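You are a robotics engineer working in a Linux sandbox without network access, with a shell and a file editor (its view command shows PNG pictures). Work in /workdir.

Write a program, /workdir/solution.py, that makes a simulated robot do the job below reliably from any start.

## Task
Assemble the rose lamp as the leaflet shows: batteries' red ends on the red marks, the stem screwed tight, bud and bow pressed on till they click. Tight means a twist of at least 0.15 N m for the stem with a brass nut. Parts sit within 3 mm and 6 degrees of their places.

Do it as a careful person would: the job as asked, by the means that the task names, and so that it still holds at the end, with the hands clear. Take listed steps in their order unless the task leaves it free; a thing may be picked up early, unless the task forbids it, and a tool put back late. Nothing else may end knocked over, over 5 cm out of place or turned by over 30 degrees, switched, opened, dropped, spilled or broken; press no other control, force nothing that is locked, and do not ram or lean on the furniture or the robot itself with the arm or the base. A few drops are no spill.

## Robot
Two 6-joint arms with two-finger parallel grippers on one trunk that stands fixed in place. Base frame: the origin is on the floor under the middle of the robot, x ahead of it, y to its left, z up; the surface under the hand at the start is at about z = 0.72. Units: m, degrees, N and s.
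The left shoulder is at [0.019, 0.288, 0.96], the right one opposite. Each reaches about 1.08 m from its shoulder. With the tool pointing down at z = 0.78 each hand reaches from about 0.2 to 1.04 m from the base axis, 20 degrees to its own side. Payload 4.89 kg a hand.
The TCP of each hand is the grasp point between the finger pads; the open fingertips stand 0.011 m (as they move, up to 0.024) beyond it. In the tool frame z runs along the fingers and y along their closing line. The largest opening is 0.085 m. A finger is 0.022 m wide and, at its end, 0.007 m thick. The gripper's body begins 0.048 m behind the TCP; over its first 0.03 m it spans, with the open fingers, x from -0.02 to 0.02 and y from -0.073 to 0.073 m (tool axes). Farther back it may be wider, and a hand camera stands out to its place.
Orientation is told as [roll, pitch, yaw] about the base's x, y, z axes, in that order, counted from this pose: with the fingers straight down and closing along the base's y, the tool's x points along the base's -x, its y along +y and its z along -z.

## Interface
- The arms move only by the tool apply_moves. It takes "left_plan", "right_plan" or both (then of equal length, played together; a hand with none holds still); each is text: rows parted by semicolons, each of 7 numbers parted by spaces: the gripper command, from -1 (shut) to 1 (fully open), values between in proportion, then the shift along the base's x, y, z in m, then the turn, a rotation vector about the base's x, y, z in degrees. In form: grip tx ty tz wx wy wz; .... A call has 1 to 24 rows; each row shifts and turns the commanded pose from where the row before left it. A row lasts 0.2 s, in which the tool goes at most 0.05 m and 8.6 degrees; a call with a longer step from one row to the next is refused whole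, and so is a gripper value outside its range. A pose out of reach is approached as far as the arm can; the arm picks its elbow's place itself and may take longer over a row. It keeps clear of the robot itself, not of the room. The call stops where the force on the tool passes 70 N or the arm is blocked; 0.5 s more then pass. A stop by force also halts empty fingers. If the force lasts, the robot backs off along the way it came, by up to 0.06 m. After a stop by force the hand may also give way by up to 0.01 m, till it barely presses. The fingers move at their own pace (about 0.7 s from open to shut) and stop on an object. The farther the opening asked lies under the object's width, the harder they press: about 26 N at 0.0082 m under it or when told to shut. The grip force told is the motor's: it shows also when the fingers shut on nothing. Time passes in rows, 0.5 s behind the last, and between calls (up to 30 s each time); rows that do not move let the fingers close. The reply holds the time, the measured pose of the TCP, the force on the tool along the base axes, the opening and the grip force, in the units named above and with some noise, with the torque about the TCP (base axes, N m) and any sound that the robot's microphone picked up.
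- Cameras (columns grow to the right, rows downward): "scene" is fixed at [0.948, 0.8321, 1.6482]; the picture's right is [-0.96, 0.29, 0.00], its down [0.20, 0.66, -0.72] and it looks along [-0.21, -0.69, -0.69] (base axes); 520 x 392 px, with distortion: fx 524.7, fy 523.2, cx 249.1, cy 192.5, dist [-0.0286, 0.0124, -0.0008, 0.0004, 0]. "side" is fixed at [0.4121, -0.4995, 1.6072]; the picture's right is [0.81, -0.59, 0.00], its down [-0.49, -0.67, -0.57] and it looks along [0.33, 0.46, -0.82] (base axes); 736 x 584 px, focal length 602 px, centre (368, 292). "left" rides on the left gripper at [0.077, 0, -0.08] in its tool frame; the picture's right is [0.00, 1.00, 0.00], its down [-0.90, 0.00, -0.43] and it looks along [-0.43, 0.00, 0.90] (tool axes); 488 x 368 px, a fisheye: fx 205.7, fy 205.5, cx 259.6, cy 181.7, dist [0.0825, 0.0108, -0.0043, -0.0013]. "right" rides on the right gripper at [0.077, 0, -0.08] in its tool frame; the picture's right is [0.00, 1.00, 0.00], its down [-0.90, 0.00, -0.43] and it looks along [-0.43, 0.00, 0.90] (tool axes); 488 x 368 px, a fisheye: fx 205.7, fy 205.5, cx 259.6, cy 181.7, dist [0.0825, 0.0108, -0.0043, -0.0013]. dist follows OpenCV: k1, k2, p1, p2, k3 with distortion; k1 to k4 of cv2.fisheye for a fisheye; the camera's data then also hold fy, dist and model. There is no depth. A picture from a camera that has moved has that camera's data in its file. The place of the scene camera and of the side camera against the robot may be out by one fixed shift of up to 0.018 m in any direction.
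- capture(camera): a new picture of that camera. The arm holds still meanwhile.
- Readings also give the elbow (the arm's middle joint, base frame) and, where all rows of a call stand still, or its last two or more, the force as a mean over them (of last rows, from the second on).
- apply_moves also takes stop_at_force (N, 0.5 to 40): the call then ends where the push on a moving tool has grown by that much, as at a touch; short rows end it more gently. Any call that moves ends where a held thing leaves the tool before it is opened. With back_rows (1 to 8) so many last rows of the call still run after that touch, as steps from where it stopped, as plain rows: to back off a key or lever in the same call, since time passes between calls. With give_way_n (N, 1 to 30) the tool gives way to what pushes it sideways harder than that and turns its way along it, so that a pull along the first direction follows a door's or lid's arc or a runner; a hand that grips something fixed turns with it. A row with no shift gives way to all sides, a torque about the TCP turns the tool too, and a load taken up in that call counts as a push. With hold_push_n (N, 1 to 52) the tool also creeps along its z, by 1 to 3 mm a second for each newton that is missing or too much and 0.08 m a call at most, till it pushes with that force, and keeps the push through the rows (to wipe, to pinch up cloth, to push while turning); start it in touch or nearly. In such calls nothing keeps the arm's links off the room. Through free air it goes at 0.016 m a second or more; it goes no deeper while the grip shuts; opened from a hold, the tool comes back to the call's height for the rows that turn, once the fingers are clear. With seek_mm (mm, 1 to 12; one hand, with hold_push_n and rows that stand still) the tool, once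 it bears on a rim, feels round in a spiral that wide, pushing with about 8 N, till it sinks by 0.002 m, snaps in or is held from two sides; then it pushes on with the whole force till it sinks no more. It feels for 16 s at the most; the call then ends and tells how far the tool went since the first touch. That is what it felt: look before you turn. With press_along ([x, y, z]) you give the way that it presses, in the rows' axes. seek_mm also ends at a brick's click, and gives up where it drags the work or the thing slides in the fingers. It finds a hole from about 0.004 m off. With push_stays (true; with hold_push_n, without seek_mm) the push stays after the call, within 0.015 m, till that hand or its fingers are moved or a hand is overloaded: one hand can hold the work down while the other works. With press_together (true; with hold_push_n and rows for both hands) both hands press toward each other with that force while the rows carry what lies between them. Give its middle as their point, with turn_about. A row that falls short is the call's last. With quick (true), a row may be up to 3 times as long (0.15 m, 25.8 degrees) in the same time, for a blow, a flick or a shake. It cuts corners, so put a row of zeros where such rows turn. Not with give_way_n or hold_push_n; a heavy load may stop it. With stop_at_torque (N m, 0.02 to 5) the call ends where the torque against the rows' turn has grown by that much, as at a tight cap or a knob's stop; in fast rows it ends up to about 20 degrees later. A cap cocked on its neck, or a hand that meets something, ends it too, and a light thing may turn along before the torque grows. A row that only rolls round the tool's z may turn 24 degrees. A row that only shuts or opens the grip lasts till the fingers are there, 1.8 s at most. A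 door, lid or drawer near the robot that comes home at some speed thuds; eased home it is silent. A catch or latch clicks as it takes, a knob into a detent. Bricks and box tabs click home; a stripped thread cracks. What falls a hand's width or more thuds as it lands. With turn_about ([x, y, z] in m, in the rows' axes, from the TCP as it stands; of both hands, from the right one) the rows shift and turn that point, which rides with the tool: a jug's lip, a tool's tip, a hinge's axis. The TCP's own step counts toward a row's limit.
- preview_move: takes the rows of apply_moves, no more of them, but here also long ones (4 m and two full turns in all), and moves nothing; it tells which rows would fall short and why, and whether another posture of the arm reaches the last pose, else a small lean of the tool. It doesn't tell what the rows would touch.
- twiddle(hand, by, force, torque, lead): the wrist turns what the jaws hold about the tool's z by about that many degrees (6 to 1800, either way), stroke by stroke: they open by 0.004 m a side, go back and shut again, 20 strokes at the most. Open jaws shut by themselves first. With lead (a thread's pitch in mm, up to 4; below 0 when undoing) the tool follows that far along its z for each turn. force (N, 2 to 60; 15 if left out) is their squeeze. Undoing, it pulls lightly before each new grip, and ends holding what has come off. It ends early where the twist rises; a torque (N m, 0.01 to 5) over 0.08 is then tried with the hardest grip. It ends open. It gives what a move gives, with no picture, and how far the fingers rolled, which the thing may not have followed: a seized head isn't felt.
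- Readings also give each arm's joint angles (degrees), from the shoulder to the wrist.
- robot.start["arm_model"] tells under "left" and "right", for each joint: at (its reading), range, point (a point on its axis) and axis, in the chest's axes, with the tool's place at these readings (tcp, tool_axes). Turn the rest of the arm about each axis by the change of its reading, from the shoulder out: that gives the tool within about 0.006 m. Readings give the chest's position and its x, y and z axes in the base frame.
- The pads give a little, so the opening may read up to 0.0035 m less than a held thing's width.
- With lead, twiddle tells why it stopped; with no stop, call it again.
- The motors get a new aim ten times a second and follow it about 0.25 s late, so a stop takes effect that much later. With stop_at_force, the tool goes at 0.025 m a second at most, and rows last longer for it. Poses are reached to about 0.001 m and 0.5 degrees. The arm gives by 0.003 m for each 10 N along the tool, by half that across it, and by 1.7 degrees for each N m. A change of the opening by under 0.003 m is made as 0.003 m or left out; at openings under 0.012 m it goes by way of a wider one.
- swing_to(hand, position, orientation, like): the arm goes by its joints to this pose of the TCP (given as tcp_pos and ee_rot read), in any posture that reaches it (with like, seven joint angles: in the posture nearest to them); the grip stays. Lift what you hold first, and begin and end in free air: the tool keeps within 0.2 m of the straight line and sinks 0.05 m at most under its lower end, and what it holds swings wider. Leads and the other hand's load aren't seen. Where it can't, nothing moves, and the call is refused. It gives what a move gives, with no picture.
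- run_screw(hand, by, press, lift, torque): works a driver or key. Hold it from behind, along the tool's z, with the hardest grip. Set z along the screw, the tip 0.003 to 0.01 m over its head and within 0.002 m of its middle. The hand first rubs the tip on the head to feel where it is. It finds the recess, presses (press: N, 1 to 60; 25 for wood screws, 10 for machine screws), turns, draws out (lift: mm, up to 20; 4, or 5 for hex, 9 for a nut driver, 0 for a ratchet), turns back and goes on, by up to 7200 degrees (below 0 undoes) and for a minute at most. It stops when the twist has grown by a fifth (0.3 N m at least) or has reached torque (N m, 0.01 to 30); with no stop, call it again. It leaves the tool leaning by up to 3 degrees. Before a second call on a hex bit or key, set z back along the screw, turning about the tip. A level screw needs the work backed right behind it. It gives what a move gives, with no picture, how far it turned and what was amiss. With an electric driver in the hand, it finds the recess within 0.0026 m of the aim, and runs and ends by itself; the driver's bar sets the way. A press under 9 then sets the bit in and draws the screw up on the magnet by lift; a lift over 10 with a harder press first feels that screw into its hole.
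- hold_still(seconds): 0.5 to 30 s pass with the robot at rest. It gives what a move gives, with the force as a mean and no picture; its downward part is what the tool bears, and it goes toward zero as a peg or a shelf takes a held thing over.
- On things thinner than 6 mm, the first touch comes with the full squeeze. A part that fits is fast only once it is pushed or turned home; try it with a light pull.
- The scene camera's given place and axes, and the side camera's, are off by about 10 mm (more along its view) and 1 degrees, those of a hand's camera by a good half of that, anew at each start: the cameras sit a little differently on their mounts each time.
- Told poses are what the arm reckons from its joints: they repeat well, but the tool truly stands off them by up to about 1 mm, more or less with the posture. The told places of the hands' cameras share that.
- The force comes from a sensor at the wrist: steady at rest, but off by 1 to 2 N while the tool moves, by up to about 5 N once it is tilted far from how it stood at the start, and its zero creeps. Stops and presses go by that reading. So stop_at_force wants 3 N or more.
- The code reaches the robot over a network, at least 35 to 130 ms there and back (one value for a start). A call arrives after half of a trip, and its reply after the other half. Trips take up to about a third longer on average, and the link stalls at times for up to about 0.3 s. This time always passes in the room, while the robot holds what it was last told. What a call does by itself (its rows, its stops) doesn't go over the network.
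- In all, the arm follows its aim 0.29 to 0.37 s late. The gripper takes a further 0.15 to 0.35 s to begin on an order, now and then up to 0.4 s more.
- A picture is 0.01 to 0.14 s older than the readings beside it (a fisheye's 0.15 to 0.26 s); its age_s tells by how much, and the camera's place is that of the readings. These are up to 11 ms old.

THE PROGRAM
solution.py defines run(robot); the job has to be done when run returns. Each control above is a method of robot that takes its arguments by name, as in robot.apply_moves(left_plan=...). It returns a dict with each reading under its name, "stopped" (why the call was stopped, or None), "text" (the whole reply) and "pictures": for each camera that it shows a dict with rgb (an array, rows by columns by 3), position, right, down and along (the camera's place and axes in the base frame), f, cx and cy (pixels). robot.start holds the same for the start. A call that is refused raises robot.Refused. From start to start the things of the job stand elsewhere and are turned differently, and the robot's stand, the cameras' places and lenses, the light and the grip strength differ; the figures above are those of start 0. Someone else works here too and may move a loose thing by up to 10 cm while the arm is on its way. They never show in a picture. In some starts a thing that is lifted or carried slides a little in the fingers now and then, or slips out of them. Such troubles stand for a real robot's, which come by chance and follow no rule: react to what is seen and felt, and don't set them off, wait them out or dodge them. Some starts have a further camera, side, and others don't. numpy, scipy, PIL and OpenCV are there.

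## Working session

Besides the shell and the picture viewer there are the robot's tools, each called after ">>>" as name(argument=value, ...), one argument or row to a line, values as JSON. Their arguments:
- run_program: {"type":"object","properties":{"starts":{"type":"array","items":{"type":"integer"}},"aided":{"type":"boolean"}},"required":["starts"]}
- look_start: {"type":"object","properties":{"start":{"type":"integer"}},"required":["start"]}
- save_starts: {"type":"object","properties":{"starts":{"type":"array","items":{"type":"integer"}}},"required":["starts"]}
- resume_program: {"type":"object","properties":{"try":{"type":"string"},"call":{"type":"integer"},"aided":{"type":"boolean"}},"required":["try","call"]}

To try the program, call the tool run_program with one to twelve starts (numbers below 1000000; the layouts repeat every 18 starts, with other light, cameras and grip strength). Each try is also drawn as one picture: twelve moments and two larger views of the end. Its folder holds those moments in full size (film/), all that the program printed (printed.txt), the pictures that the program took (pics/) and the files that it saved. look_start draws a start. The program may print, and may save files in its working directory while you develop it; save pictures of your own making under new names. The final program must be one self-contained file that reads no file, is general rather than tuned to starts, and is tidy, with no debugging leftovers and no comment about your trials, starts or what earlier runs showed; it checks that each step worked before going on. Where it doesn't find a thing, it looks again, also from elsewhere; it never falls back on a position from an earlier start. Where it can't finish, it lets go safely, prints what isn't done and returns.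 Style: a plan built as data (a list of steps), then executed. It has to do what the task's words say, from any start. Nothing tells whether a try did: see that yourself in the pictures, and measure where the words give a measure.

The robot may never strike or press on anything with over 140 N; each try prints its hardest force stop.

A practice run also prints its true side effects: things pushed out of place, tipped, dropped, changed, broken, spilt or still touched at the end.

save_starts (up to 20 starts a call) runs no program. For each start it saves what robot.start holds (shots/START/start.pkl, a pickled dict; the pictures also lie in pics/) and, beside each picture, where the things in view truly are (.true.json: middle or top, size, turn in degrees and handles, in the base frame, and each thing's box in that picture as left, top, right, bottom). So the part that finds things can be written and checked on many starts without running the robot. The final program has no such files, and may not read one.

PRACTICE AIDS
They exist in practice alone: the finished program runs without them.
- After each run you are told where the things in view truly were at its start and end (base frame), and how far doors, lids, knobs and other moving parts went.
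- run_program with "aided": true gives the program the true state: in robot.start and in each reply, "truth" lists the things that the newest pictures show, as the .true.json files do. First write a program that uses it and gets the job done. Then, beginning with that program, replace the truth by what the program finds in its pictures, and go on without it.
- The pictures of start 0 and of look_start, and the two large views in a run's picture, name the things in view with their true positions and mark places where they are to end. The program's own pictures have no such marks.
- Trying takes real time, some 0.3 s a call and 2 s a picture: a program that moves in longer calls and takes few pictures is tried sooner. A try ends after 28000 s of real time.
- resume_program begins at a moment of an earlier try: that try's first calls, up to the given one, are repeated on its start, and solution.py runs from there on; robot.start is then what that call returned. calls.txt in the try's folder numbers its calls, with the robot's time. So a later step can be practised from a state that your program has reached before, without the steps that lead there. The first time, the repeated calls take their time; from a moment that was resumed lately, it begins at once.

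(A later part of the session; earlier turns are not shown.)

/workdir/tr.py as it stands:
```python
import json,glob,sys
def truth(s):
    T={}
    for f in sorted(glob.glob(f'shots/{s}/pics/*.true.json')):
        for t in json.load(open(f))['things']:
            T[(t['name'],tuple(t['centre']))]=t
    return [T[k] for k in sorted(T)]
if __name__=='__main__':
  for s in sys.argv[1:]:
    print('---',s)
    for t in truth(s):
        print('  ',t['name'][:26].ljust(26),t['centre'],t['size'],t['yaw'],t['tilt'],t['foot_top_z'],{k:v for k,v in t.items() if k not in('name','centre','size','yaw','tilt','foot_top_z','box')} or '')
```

View /workdir/v/a.png

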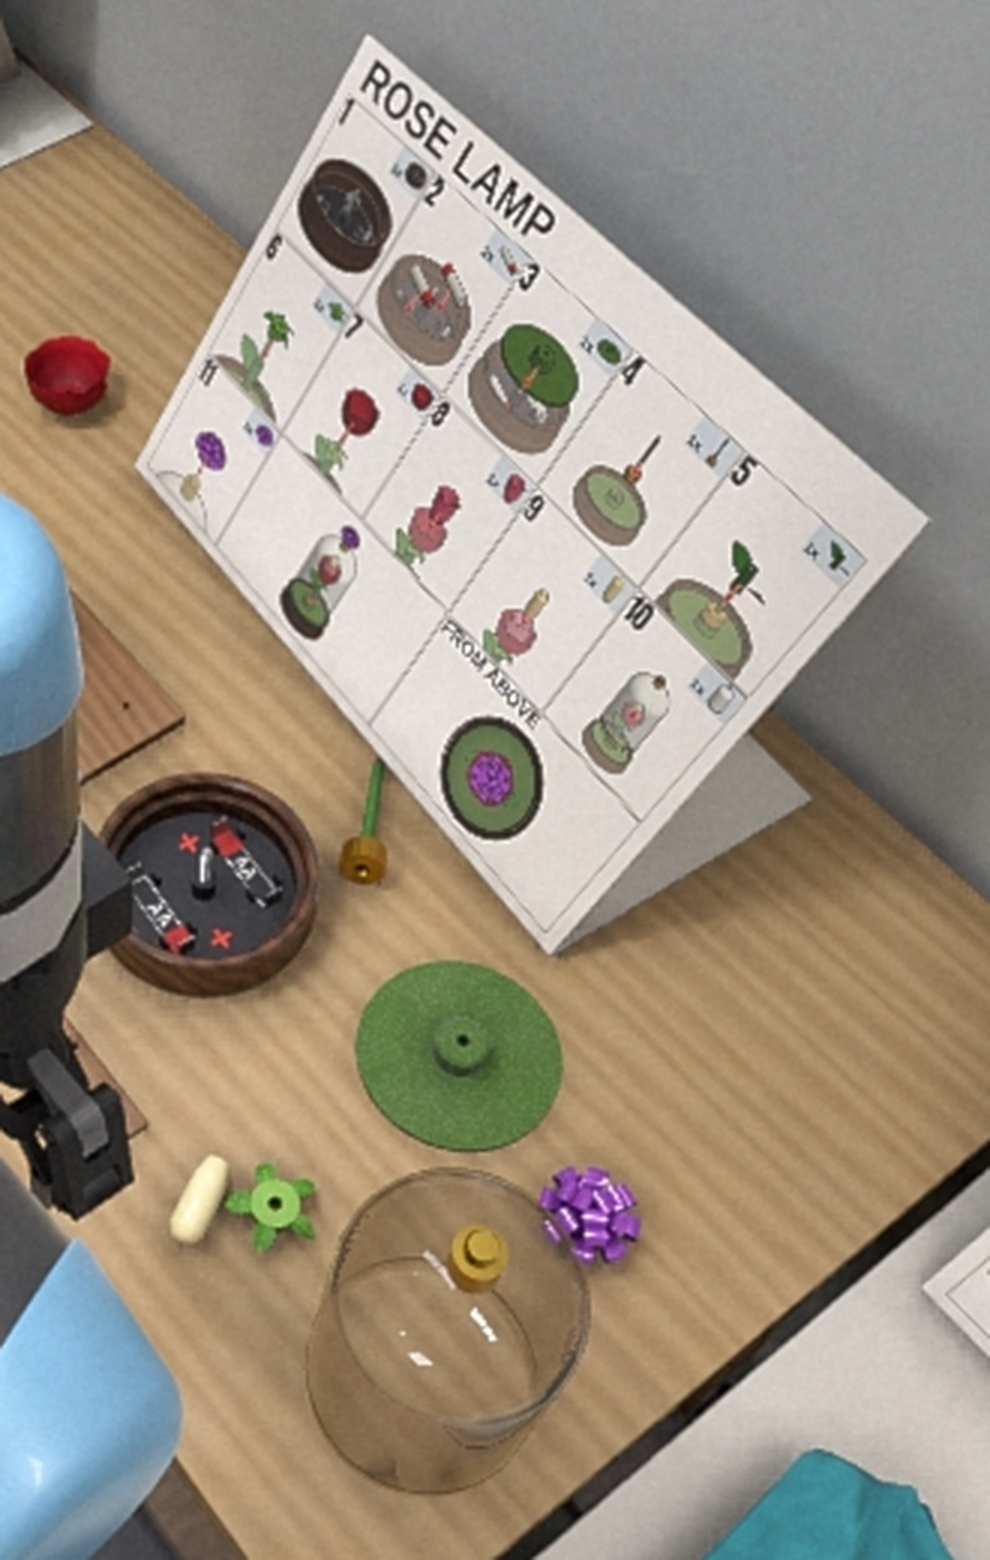

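View /workdir/v/b.png

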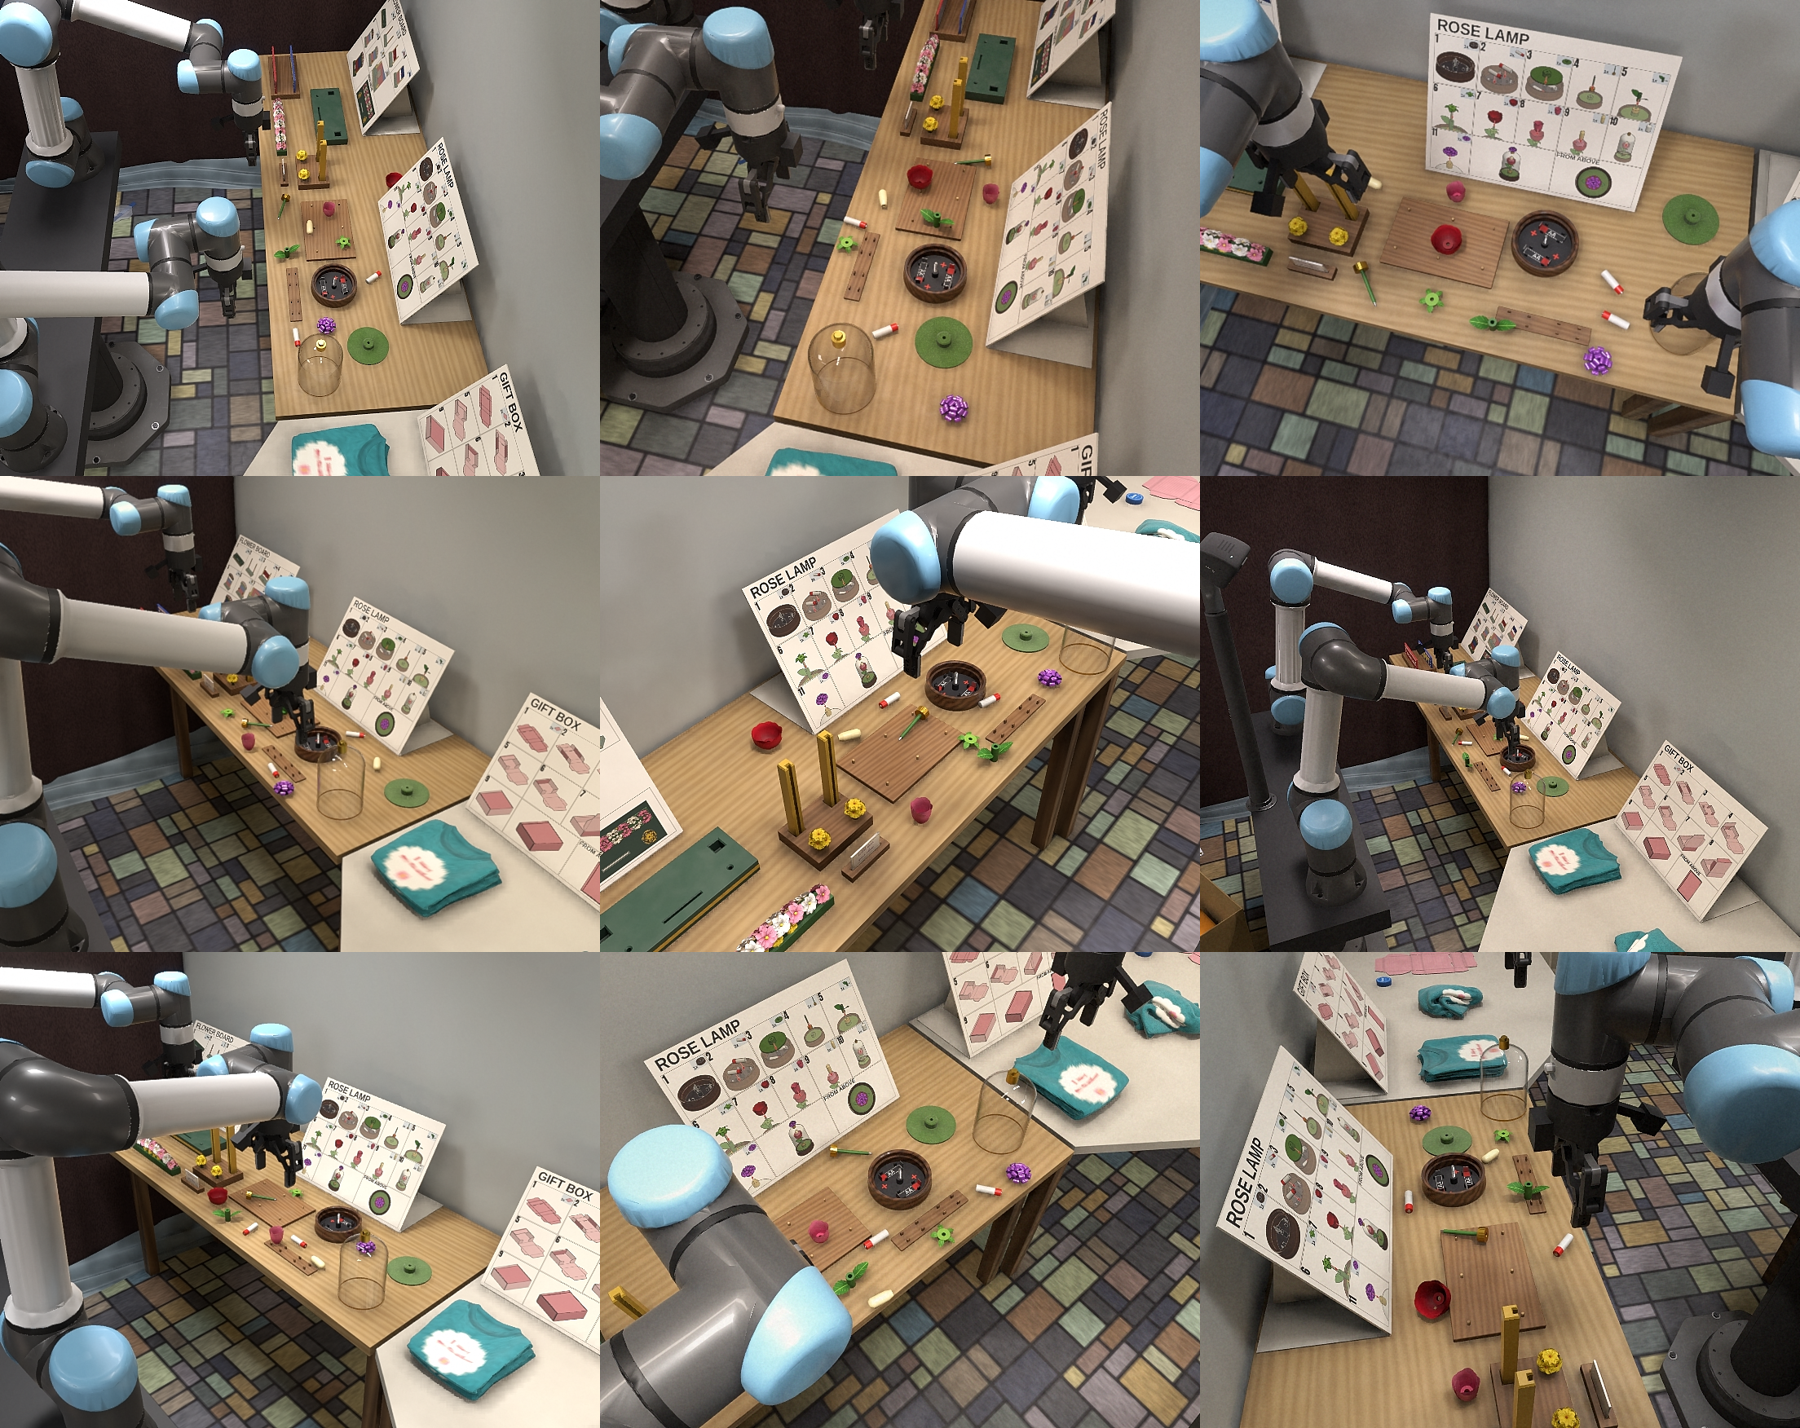

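```bash
cd /workdir && python3 -c "
from PIL import Image
W=Image.new('RGB',(1800,1428))
for i in range(8):
    im=Image.open(f'shots/{i+10}/pics/000_side.png')
    W.paste(im.resize((600,476)),(i%3*600,i//3*476))
W.save('v/b.png')
from tr import truth
import pickle
short={'clear dome':'dome','cream light bud':'bud','moss green cover':'cover','narrow pink petal cup':'pink','pale green calyx':'calyx','purple rosette bow':'bow','round lamp base':'base','sleeve with two leaves':'leaf','stem with a brass nut':'stem','white battery with a red end':'bat','wide red petal cup':'red','gold grooved post':'post'}
for n,k in short.items():
    print(k)
    print('  '+' | '.join(f\"{s}:\"+' & '.join('%.3f %.3f %.3f y%d t%d'%(*t['centre'],t['yaw'],t['tilt']) for t in truth(s) if t['name']==n) for s in range(18)))
for s in range(18):
    d=pickle.load(open(f'shots/{s}/start.pkl','rb'))
    p=d['pictures']
    print(s,d['left_tcp_pos'],d['left_ee_rot'],d['right_tcp_pos'],d['right_ee_rot'],d['chest position'],[ (k,p[k]['rgb'].shape[:2],p[k]['f'],p[k].get('model')) for k in p if k!='side'],p['scene']['position'])
"
```

```text
dome
  0:0.664 -0.400 0.813 y-89 t0 | 1:0.714 -0.289 0.813 y-94 t0 | 2:0.709 -0.353 0.813 y159 t0 | 3:0.729 -0.273 0.813 y-87 t0 | 4:0.744 -0.305 0.813 y99 t0 | 5:0.610 -0.290 0.813 y-93 t0 | 6:0.653 -0.293 0.813 y120 t0 | 7:0.699 -0.357 0.813 y30 t0 | 8:0.730 -0.285 0.813 y-90 t0 | 9:0.623 -0.445 0.813 y3 t0 | 10:0.684 -0.381 0.813 y-85 t0 | 11:0.756 -0.317 0.813 y168 t0 | 12:0.774 -0.466 0.813 y169 t0 | 13:0.699 -0.328 0.813 y86 t0 | 14:0.698 -0.367 0.813 y137 t0 | 15:0.652 -0.397 0.813 y-128 t0 | 16:0.676 -0.204 0.813 y-94 t0 | 17:0.671 -0.352 0.813 y-96 t0
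bud
  0:0.631 -0.274 0.729 y118 t90 | 1:0.731 0.172 0.739 y-94 t90 | 2:0.669 0.090 0.729 y-161 t90 | 3:0.868 0.350 0.729 y166 t90 | 4:0.914 -0.225 0.729 y-39 t90 | 5:0.832 0.211 0.729 y-29 t90 | 6:0.825 0.118 0.729 y43 t90 | 7:0.701 -0.209 0.729 y174 t90 | 8:0.607 0.132 0.729 y169 t90 | 9:0.682 -0.276 0.729 y129 t90 | 10:0.626 -0.126 0.729 y-146 t90 | 11:0.763 0.220 0.739 y-88 t90 | 12:0.867 -0.100 0.729 y72 t90 | 13:0.882 0.040 0.729 y-25 t90 | 14:0.803 0.181 0.739 y-103 t90 | 15:0.668 -0.096 0.729 y10 t90 | 16:0.830 0.273 0.729 y81 t90 | 17:0.719 0.136 0.739 y-25 t90
cover
  0:0.790 -0.287 0.729 y-92 t0 | 1:0.848 -0.210 0.729 y-92 t0 | 2:0.861 -0.225 0.729 y90 t0 | 3:0.944 -0.270 0.729 y-9 t0 | 4:0.910 -0.347 0.729 y-9 t0 | 5:0.754 -0.284 0.729 y-20 t0 | 6:0.799 -0.176 0.729 y-89 t0 | 7:0.852 -0.369 0.729 y-171 t0 | 8:0.845 -0.200 0.729 y-90 t0 | 9:0.764 -0.351 0.729 y-83 t0 | 10:0.843 -0.332 0.729 y-124 t0 | 11:0.895 -0.250 0.729 y-90 t0 | 12:0.862 -0.328 0.729 y2 t0 | 13:0.895 -0.301 0.729 y-136 t0 | 14:0.933 -0.323 0.729 y95 t0 | 15:0.852 -0.349 0.729 y8 t0 | 16:0.831 -0.180 0.729 y70 t0 | 17:0.795 -0.300 0.729 y-90 t0
pink
  0:0.765 0.060 0.749 y-144 t0 | 1:0.792 0.223 0.749 y-5 t0 | 2:0.896 0.141 0.739 y-63 t0 | 3:0.879 0.178 0.739 y-43 t0 | 4:0.678 0.016 0.739 y-4 t0 | 5:0.606 0.274 0.739 y-9 t0 | 6:0.801 0.322 0.739 y170 t0 | 7:0.679 -0.077 0.745 y-89 t0 | 8:0.764 0.142 0.749 y-134 t0 | 9:0.793 0.209 0.739 y127 t0 | 10:0.834 -0.023 0.749 y-6 t0 | 11:0.709 0.078 0.739 y132 t0 | 12:0.664 -0.003 0.739 y-60 t0 | 13:0.648 0.253 0.739 y78 t0 | 14:0.635 0.108 0.739 y-95 t0 | 15:0.613 0.175 0.739 y101 t0 | 16:0.697 0.394 0.739 y101 t1 | 17:0.630 0.167 0.739 y-7 t0
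calyx
  0:0.661 -0.297 0.728 y-4 t0 | 1:0.825 0.113 0.738 y31 t0 | 2:0.628 -0.048 0.728 y7 t0 | 3:0.664 0.162 0.728 y-175 t0 | 4:0.705 0.191 0.728 y-138 t0 | 5:0.650 0.077 0.729 y101 t6 | 6:0.738 0.144 0.738 y126 t0 | 7:0.864 0.063 0.729 y130 t7 | 8:0.627 -0.035 0.728 y-94 t0 | 9:0.644 -0.341 0.728 y36 t0 | 10:0.672 0.042 0.728 y162 t0 | 11:0.691 0.169 0.728 y154 t0 | 12:0.656 0.121 0.728 y-102 t0 | 13:0.785 0.022 0.738 y51 t0 | 14:0.629 0.037 0.728 y48 t0 | 15:0.617 0.055 0.728 y45 t0 | 16:0.777 0.360 0.738 y98 t0 | 17:0.830 -0.024 0.728 y-172 t0
bow
  0:0.780 -0.391 0.732 y-119 t0 | 1:0.747 -0.149 0.732 y-65 t0 | 2:0.902 -0.354 0.732 y-80 t0 | 3:0.631 -0.144 0.732 y159 t0 | 4:0.664 -0.188 0.732 y-100 t0 | 5:0.632 -0.182 0.732 y-20 t0 | 6:0.689 -0.150 0.732 y-63 t0 | 7:0.831 -0.244 0.732 y-167 t0 | 8:0.633 -0.241 0.732 y-80 t0 | 9:0.815 -0.452 0.732 y98 t0 | 10:0.721 -0.272 0.732 y-73 t0 | 11:0.774 -0.166 0.732 y85 t0 | 12:0.746 -0.318 0.732 y-66 t0 | 13:0.628 -0.083 0.732 y-172 t0 | 14:0.788 -0.225 0.732 y-23 t0 | 15:0.685 -0.276 0.732 y-84 t0 | 16:0.691 -0.101 0.732 y150 t0 | 17:0.573 -0.209 0.732 y176 t0
base
  0:0.739 -0.134 0.745 y-94 t0 | 1:0.780 -0.030 0.745 y-87 t0 | 2:0.818 -0.086 0.745 y-92 t0 | 3:0.820 -0.010 0.745 y-109 t0 | 4:0.830 -0.083 0.745 y73 t0 | 5:0.764 -0.031 0.745 y-85 t0 | 6:0.751 -0.001 0.745 y-69 t0 | 7:0.841 -0.133 0.745 y-86 t0 | 8:0.770 -0.049 0.745 y-92 t0 | 9:0.765 -0.211 0.745 y-88 t0 | 10:0.837 -0.147 0.745 y-101 t0 | 11:0.881 -0.101 0.745 y-91 t0 | 12:0.800 -0.190 0.745 y-90 t0 | 13:0.786 -0.118 0.745 y-109 t0 | 14:0.766 -0.088 0.745 y-72 t0 | 15:0.745 -0.160 0.745 y-89 t0 | 16:0.753 0.070 0.745 y179 t0 | 17:0.759 -0.156 0.745 y-97 t0
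leaf
  0:0.690 0.044 0.747 y-87 t0 | 1:0.660 0.089 0.737 y-160 t0 | 2:0.797 0.040 0.747 y160 t0 | 3:0.647 0.045 0.737 y-81 t0 | 4:0.840 0.103 0.747 y-151 t0 | 5:0.593 0.077 0.737 y-109 t0 | 6:0.582 0.043 0.737 y-93 t0 | 7:0.647 0.089 0.737 y-28 t0 | 8:0.663 0.151 0.737 y93 t0 | 9:0.631 -0.147 0.743 y173 t0 | 10:0.875 0.092 0.737 y166 t0 | 11:0.791 0.096 0.747 y118 t0 | 12:0.925 0.166 0.737 y62 t0 | 13:0.649 0.120 0.737 y132 t0 | 14:0.648 0.203 0.737 y-161 t0 | 15:0.711 0.016 0.747 y-68 t0 | 16:0.902 0.413 0.737 y-34 t0 | 17:0.653 0.069 0.737 y-178 t0
stem
  0:0.847 -0.149 0.728 y-46 t98 | 1:0.657 0.260 0.729 y177 t98 | 2:0.840 0.244 0.729 y-100 t98 | 3:0.664 0.285 0.728 y156 t98 | 4:0.745 0.088 0.733 y131 t90 | 5:0.755 0.120 0.738 y177 t98 | 6:0.600 0.213 0.728 y169 t98 | 7:0.769 0.098 0.739 y-47 t98 | 8:0.891 -0.022 0.728 y148 t98 | 9:0.764 -0.067 0.739 y-24 t98 | 10:0.885 0.183 0.729 y-130 t98 | 11:0.890 0.278 0.728 y177 t98 | 12:0.737 -0.033 0.742 y-76 t92 | 13:0.822 0.102 0.739 y-57 t98 | 14:0.922 0.243 0.728 y-11 t98 | 15:0.908 0.219 0.729 y95 t98 | 16:0.591 0.274 0.728 y-169 t98 | 17:0.793 0.064 0.739 y90 t98
bat
  0:0.591 -0.124 0.731 y165 t10 & 0.592 -0.008 0.727 y-127 t0 | 1:0.667 -0.176 0.727 y-86 t0 & 0.893 -0.006 0.727 y34 t0 | 2:0.628 0.011 0.727 y-11 t0 & 0.751 -0.229 0.727 y37 t0 | 3:0.711 -0.162 0.727 y75 t0 & 0.779 -0.146 0.727 y-129 t0 | 4:0.681 -0.109 0.727 y-100 t0 & 0.948 -0.086 0.727 y-44 t0 | 5:0.689 -0.047 0.727 y-105 t63 & 0.843 0.084 0.727 y85 t0 | 6:0.620 0.168 0.727 y151 t0 & 0.690 -0.046 0.727 y99 t35 | 7:0.662 0.011 0.727 y-167 t0 & 0.723 -0.114 0.727 y-90 t0 | 8:0.644 -0.169 0.727 y-143 t0 & 0.701 0.066 0.727 y87 t0 | 9:0.597 -0.019 0.727 y45 t0 & 0.854 -0.172 0.727 y88 t0 | 10:0.683 0.003 0.727 y-25 t126 & 0.772 -0.052 0.727 y174 t67 | 11:0.681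 -0.002 0.727 y-76 t0 & 0.780 -0.030 0.727 y-134 t0 | 12:0.644 -0.151 0.727 y98 t0 & 0.674 -0.438 0.727 y117 t0 | 13:0.885 -0.003 0.727 y2 t0 & 0.890 0.125 0.727 y45 t0 | 14:0.635 -0.145 0.730 y-34 t9 & 0.878 -0.107 0.727 y-77 t0 | 15:0.578 -0.247 0.727 y68 t0 & 0.844 -0.150 0.727 y124 t0 | 16:0.595 0.382 0.727 y-125 t0 & 0.618 0.196 0.727 y86 t0 | 17:0.573 -0.394 0.727 y-125 t0 & 0.609 -0.004 0.727 y-88 t0
red
  0:0.897 0.222 0.737 y121 t0 | 1:1.005 0.325 0.737 y-145 t0 | 2:0.739 0.145 0.747 y-42 t0 | 3:0.774 0.164 0.747 y100 t0 | 4:0.931 0.245 0.737 y5 t0 | 5:0.936 0.322 0.737 y166 t0 | 6:0.885 0.312 0.737 y136 t0 | 7:0.676 0.175 0.737 y63 t0 | 8:0.654 0.240 0.737 y-174 t0 | 9:0.821 0.060 0.739 y79 t40 | 10:0.658 0.142 0.737 y-135 t0 | 11:0.875 0.153 0.747 y149 t0 | 12:0.756 0.061 0.747 y-91 t0 | 13:0.744 0.142 0.748 y-116 t4 | 14:0.871 0.065 0.738 y-158 t6 | 15:0.837 0.198 0.737 y19 t0 | 16:0.646 0.106 0.740 y-144 t41 | 17:0.837 0.264 0.737 y-135 t0
post
  0:0.735 0.255 0.812 y-180 t0 & 0.735 0.335 0.812 y-180 t0 | 1:0.785 0.355 0.812 y-180 t0 | 2:0.785 0.305 0.812 y-180 t0 & 0.785 0.385 0.812 y-180 t0 | 3:0.785 0.355 0.812 y-180 t0 & 0.785 0.435 0.812 y-180 t0 | 4:0.835 0.305 0.812 y-180 t0 & 0.835 0.385 0.812 y-180 t0 | 5:0.735 0.355 0.812 y-180 t0 & 0.735 0.435 0.812 y-180 t0 | 6:0.735 0.355 0.812 y-180 t0 & 0.735 0.435 0.812 y-180 t0 | 7:0.785 0.255 0.812 y-180 t0 & 0.785 0.335 0.812 y-180 t0 | 8:0.785 0.355 0.812 y-180 t0 | 9:0.735 0.205 0.812 y-180 t0 & 0.735 0.285 0.812 y-180 t0 | 10:0.785 0.255 0.812 y-180 t0 & 0.785 0.335 0.812 y-180 t0 | 11:0.835 0.305 0.812 y-180 t0 & 0.835 0.385 0.812 y-180 t0 | 12:0.785 0.205 0.812 y-180 t0 & 0.785 0.285 0.812 y-180 t0 | 13:0.785 0.305 0.812 y-180 t0 | 14:0.785 0.305 0.812 y-180 t0 | 15:0.735 0.255 0.812 y-180 t0 & 0.735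 0.335 0.812 y-180 t0 | 16:0.735 0.455 0.812 y-180 t0 | 17:0.735 0.255 0.812 y-180 t0 & 0.735 0.335 0.812 y-180 t0
0 [0.5457, 0.1276, 1.062] [0.0, 0.0, 0.0] [0.5352, -0.2564, 0.9658] [0.0, 0.0, 0.0] [0.0, 0.0, 0.96] [('scene', (392, 520), 524.7, 'radial'), ('right', (368, 488), 205.7, 'fisheye'), ('left', (368, 488), 205.7, 'fisheye')] [0.948  0.8321 1.6482]
1 [0.5802, 0.2508, 0.9883] [0.0, 0.0, 0.0] [0.5185, -0.2135, 1.0085] [-0.1, 0.0, 0.1] [-0.0, -0.0001, 0.9601] [('scene', (392, 520), 403.1, 'radial'), ('right', (368, 488), 205.7, 'fisheye'), ('left', (368, 488), 205.7, 'fisheye')] [ 0.4656 -0.4681  1.6331]
2 [0.6255, 0.2312, 1.0049] [0.0, 0.0, 0.0] [0.5777, -0.2163, 1.0499] [0.0, 0.0, 0.0] [0.0002, -0.0, 0.96] [('scene', (392, 520), 524.7, 'radial'), ('right', (368, 488), 205.7, 'fisheye'), ('left', (368, 488), 205.7, 'fisheye')] [ 0.383  -0.647   1.4156]
3 [0.699, 0.2862, 1.0348] [0.0, 0.0, 0.1] [0.6379, -0.2255, 0.9893] [0.0, -0.1, 0.0] [0.0002, 0.0, 0.9601] [('scene', (392, 520), 524.7, 'radial'), ('right', (368, 488), 205.7, 'fisheye'), ('left', (368, 488), 205.7, 'fisheye')] [0.9659 0.8885 1.6804]
4 [0.6536, 0.3074, 1.0326] [0.0, 0.0, 0.0] [0.5919, -0.334, 1.0083] [0.0, 0.0, 0.0] [-0.0003, -0.0, 0.9601] [('scene', (392, 520), 433.4, 'radial'), ('right', (368, 488), 205.7, 'fisheye'), ('left', (368, 488), 205.7, 'fisheye')] [ 0.6381 -0.7738  1.329 ]
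5 [0.6042, 0.2592, 1.0647] [-0.1, 0.1, 0.1] [0.6888, -0.2431, 1.0204] [0.0, 0.1, 0.1] [-0.0, 0.0, 0.9601] [('scene', (392, 520), 524.7, 'radial'), ('right', (368, 488), 205.7, 'fisheye'), ('left', (368, 488), 205.7, 'fisheye')] [0.9047 0.8995 1.7076]
6 [0.5857, 0.2725, 0.9768] [0.0, 0.0, 0.0] [0.6039, -0.24, 0.982] [0.0, 0.0, 0.0] [-0.0001, -0.0001, 0.96] [('scene', (392, 520), 524.7, 'radial'), ('right', (368, 488), 205.7, 'fisheye'), ('left', (368, 488), 205.7, 'fisheye')] [ 0.9547 -0.7036  1.3728]
7 [0.6033, 0.1818, 1.0555] [0.0, 0.1, 0.0] [0.5556, -0.2297, 1.0485] [0.0, 0.0, 0.1] [-0.0, 0.0001, 0.9599] [('scene', (392, 520), 461.4, 'radial'), ('right', (368, 488), 205.7, 'fisheye'), ('left', (368, 488), 205.7, 'fisheye')] [ 0.2492 -0.6347  1.3249]
8 [0.5967, 0.302, 0.9722] [0.0, 0.0, 0.1] [0.6712, -0.3198, 1.0125] [0.0, 0.0, 0.0] [-0.0002, 0.0001, 0.9601] [('scene', (392, 520), 438.8, 'radial'), ('right', (368, 488), 205.7, 'fisheye'), ('left', (368, 488), 205.7, 'fisheye')] [0.8886 0.5145 1.4412]
9 [0.6399, 0.0927, 0.9654] [0.0, 0.0, 0.0] [0.6101, -0.4106, 1.0489] [0.0, 0.0, 0.0] [0.0002, -0.0001, 0.9599] [('scene', (392, 520), 524.7, 'radial'), ('right', (368, 488), 205.7, 'fisheye'), ('left', (368, 488), 205.7, 'fisheye')] [ 0.2972 -0.7367  1.3255]
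10 [0.5316, 0.1764, 1.0625] [0.0, 0.0, -0.1] [0.6515, -0.286, 1.0171] [0.0, 0.0, 0.0] [-0.0001, 0.0, 0.9599] [('scene', (392, 520), 459.0, 'radial'), ('right', (368, 488), 205.7, 'fisheye'), ('left', (368, 488), 205.7, 'fisheye')] [0.5066 0.3765 1.5826]
11 [0.6947, 0.3256, 1.0398] [-0.1, 0.0, 0.0] [0.5725, -0.2137, 1.036] [0.0, 0.0, -0.1] [0.0, -0.0001, 0.96] [('scene', (392, 520), 516.8, 'radial'), ('right', (368, 488), 205.7, 'fisheye'), ('left', (368, 488), 205.7, 'fisheye')] [ 0.4864 -0.6928  1.2955]
12 [0.5407, 0.1484, 1.0546] [0.0, 0.0, 0.0] [0.6587, -0.4161, 1.0157] [0.0, 0.0, 0.0] [0.0, 0.0001, 0.96] [('scene', (392, 520), 390.6, 'radial'), ('right', (368, 488), 205.7, 'fisheye'), ('left', (368, 488), 205.7, 'fisheye')] [0.9713 0.5276 1.3911]
13 [0.5701, 0.1685, 1.0499] [0.0, 0.0, 0.0] [0.6795, -0.3678, 1.0601] [-0.1, -0.1, 0.0] [0.0001, 0.0001, 0.9601] [('scene', (392, 520), 406.5, 'radial'), ('right', (368, 488), 205.7, 'fisheye'), ('left', (368, 488), 205.7, 'fisheye')] [0.5875 0.5928 1.3308]
14 [0.5225, 0.2021, 1.0603] [0.0, 0.1, 0.0] [0.6753, -0.2737, 1.0008] [0.0, 0.0, 0.0] [0.0, -0.0001, 0.9601] [('scene', (392, 520), 457.7, 'radial'), ('right', (368, 488), 205.7, 'fisheye'), ('left', (368, 488), 205.7, 'fisheye')] [0.4763 0.623  1.3187]
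15 [0.6968, 0.2878, 1.0073] [0.0, 0.0, 0.0] [0.5785, -0.3445, 0.9746] [0.0, 0.1, 0.0] [-0.0001, 0.0001, 0.9601] [('scene', (392, 520), 420.1, 'radial'), ('right', (368, 488), 205.7, 'fisheye'), ('left', (368, 488), 205.7, 'fisheye')] [ 0.8467 -0.6308  1.5484]
16 [0.5119, 0.2286, 1.0281] [-0.1, 0.0, 0.0] [0.5399, -0.1513, 1.0363] [0.0, 0.0, 0.0] [0.0, -0.0001, 0.96] [('scene', (392, 520), 463.3, 'radial'), ('right', (368, 488), 205.7, 'fisheye'), ('left', (368, 488), 205.7, 'fisheye')] [ 0.7638 -0.4182  1.6357]
17 [0.5945, 0.1582, 1.0019] [0.0, 0.0, 0.0] [0.533, -0.3327, 0.9875] [0.0, 0.0, 0.0] [-0.0, 0.0, 0.96] [('scene', (392, 520), 519.8, 'radial'), ('right', (368, 488), 205.7, 'fisheye'), ('left', (368, 488), 205.7, 'fisheye')] [0.9329 0.6364 1.85  ]
```

View /workdir/v/b.png

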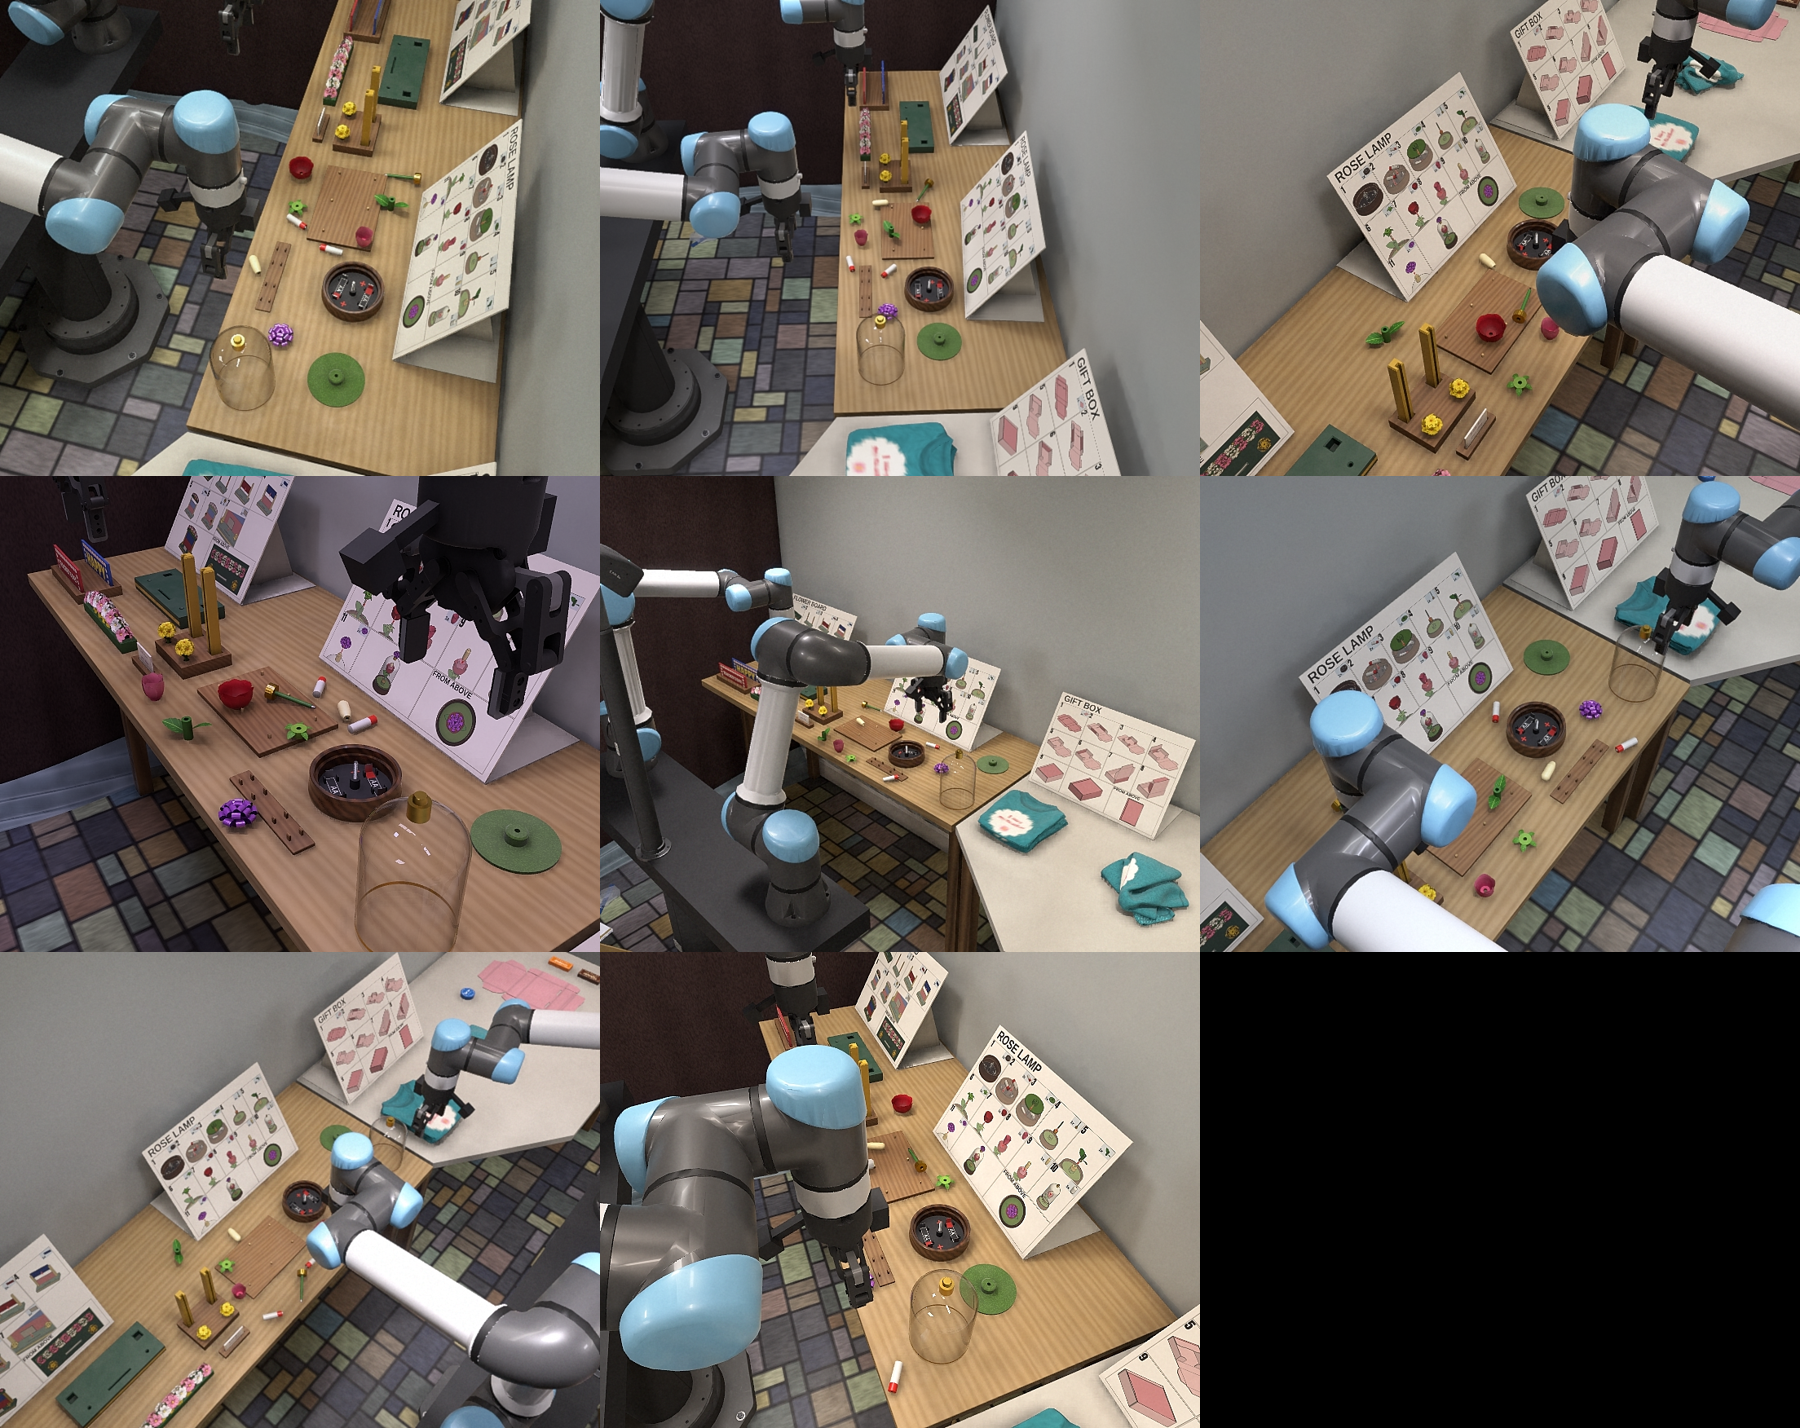

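```bash
cd /workdir && python3 -c "
from PIL import Image
im=Image.open('shots/13/pics/000_side.png')
im.crop((136,0,736,584)).resize((1500,1460),Image.LANCZOS).save('v/a.png')
im=Image.open('shots/8/pics/000_right.png')
im.resize((1464,1104),Image.LANCZOS).save('v/b.png')
"
```

```text
(no output)
```

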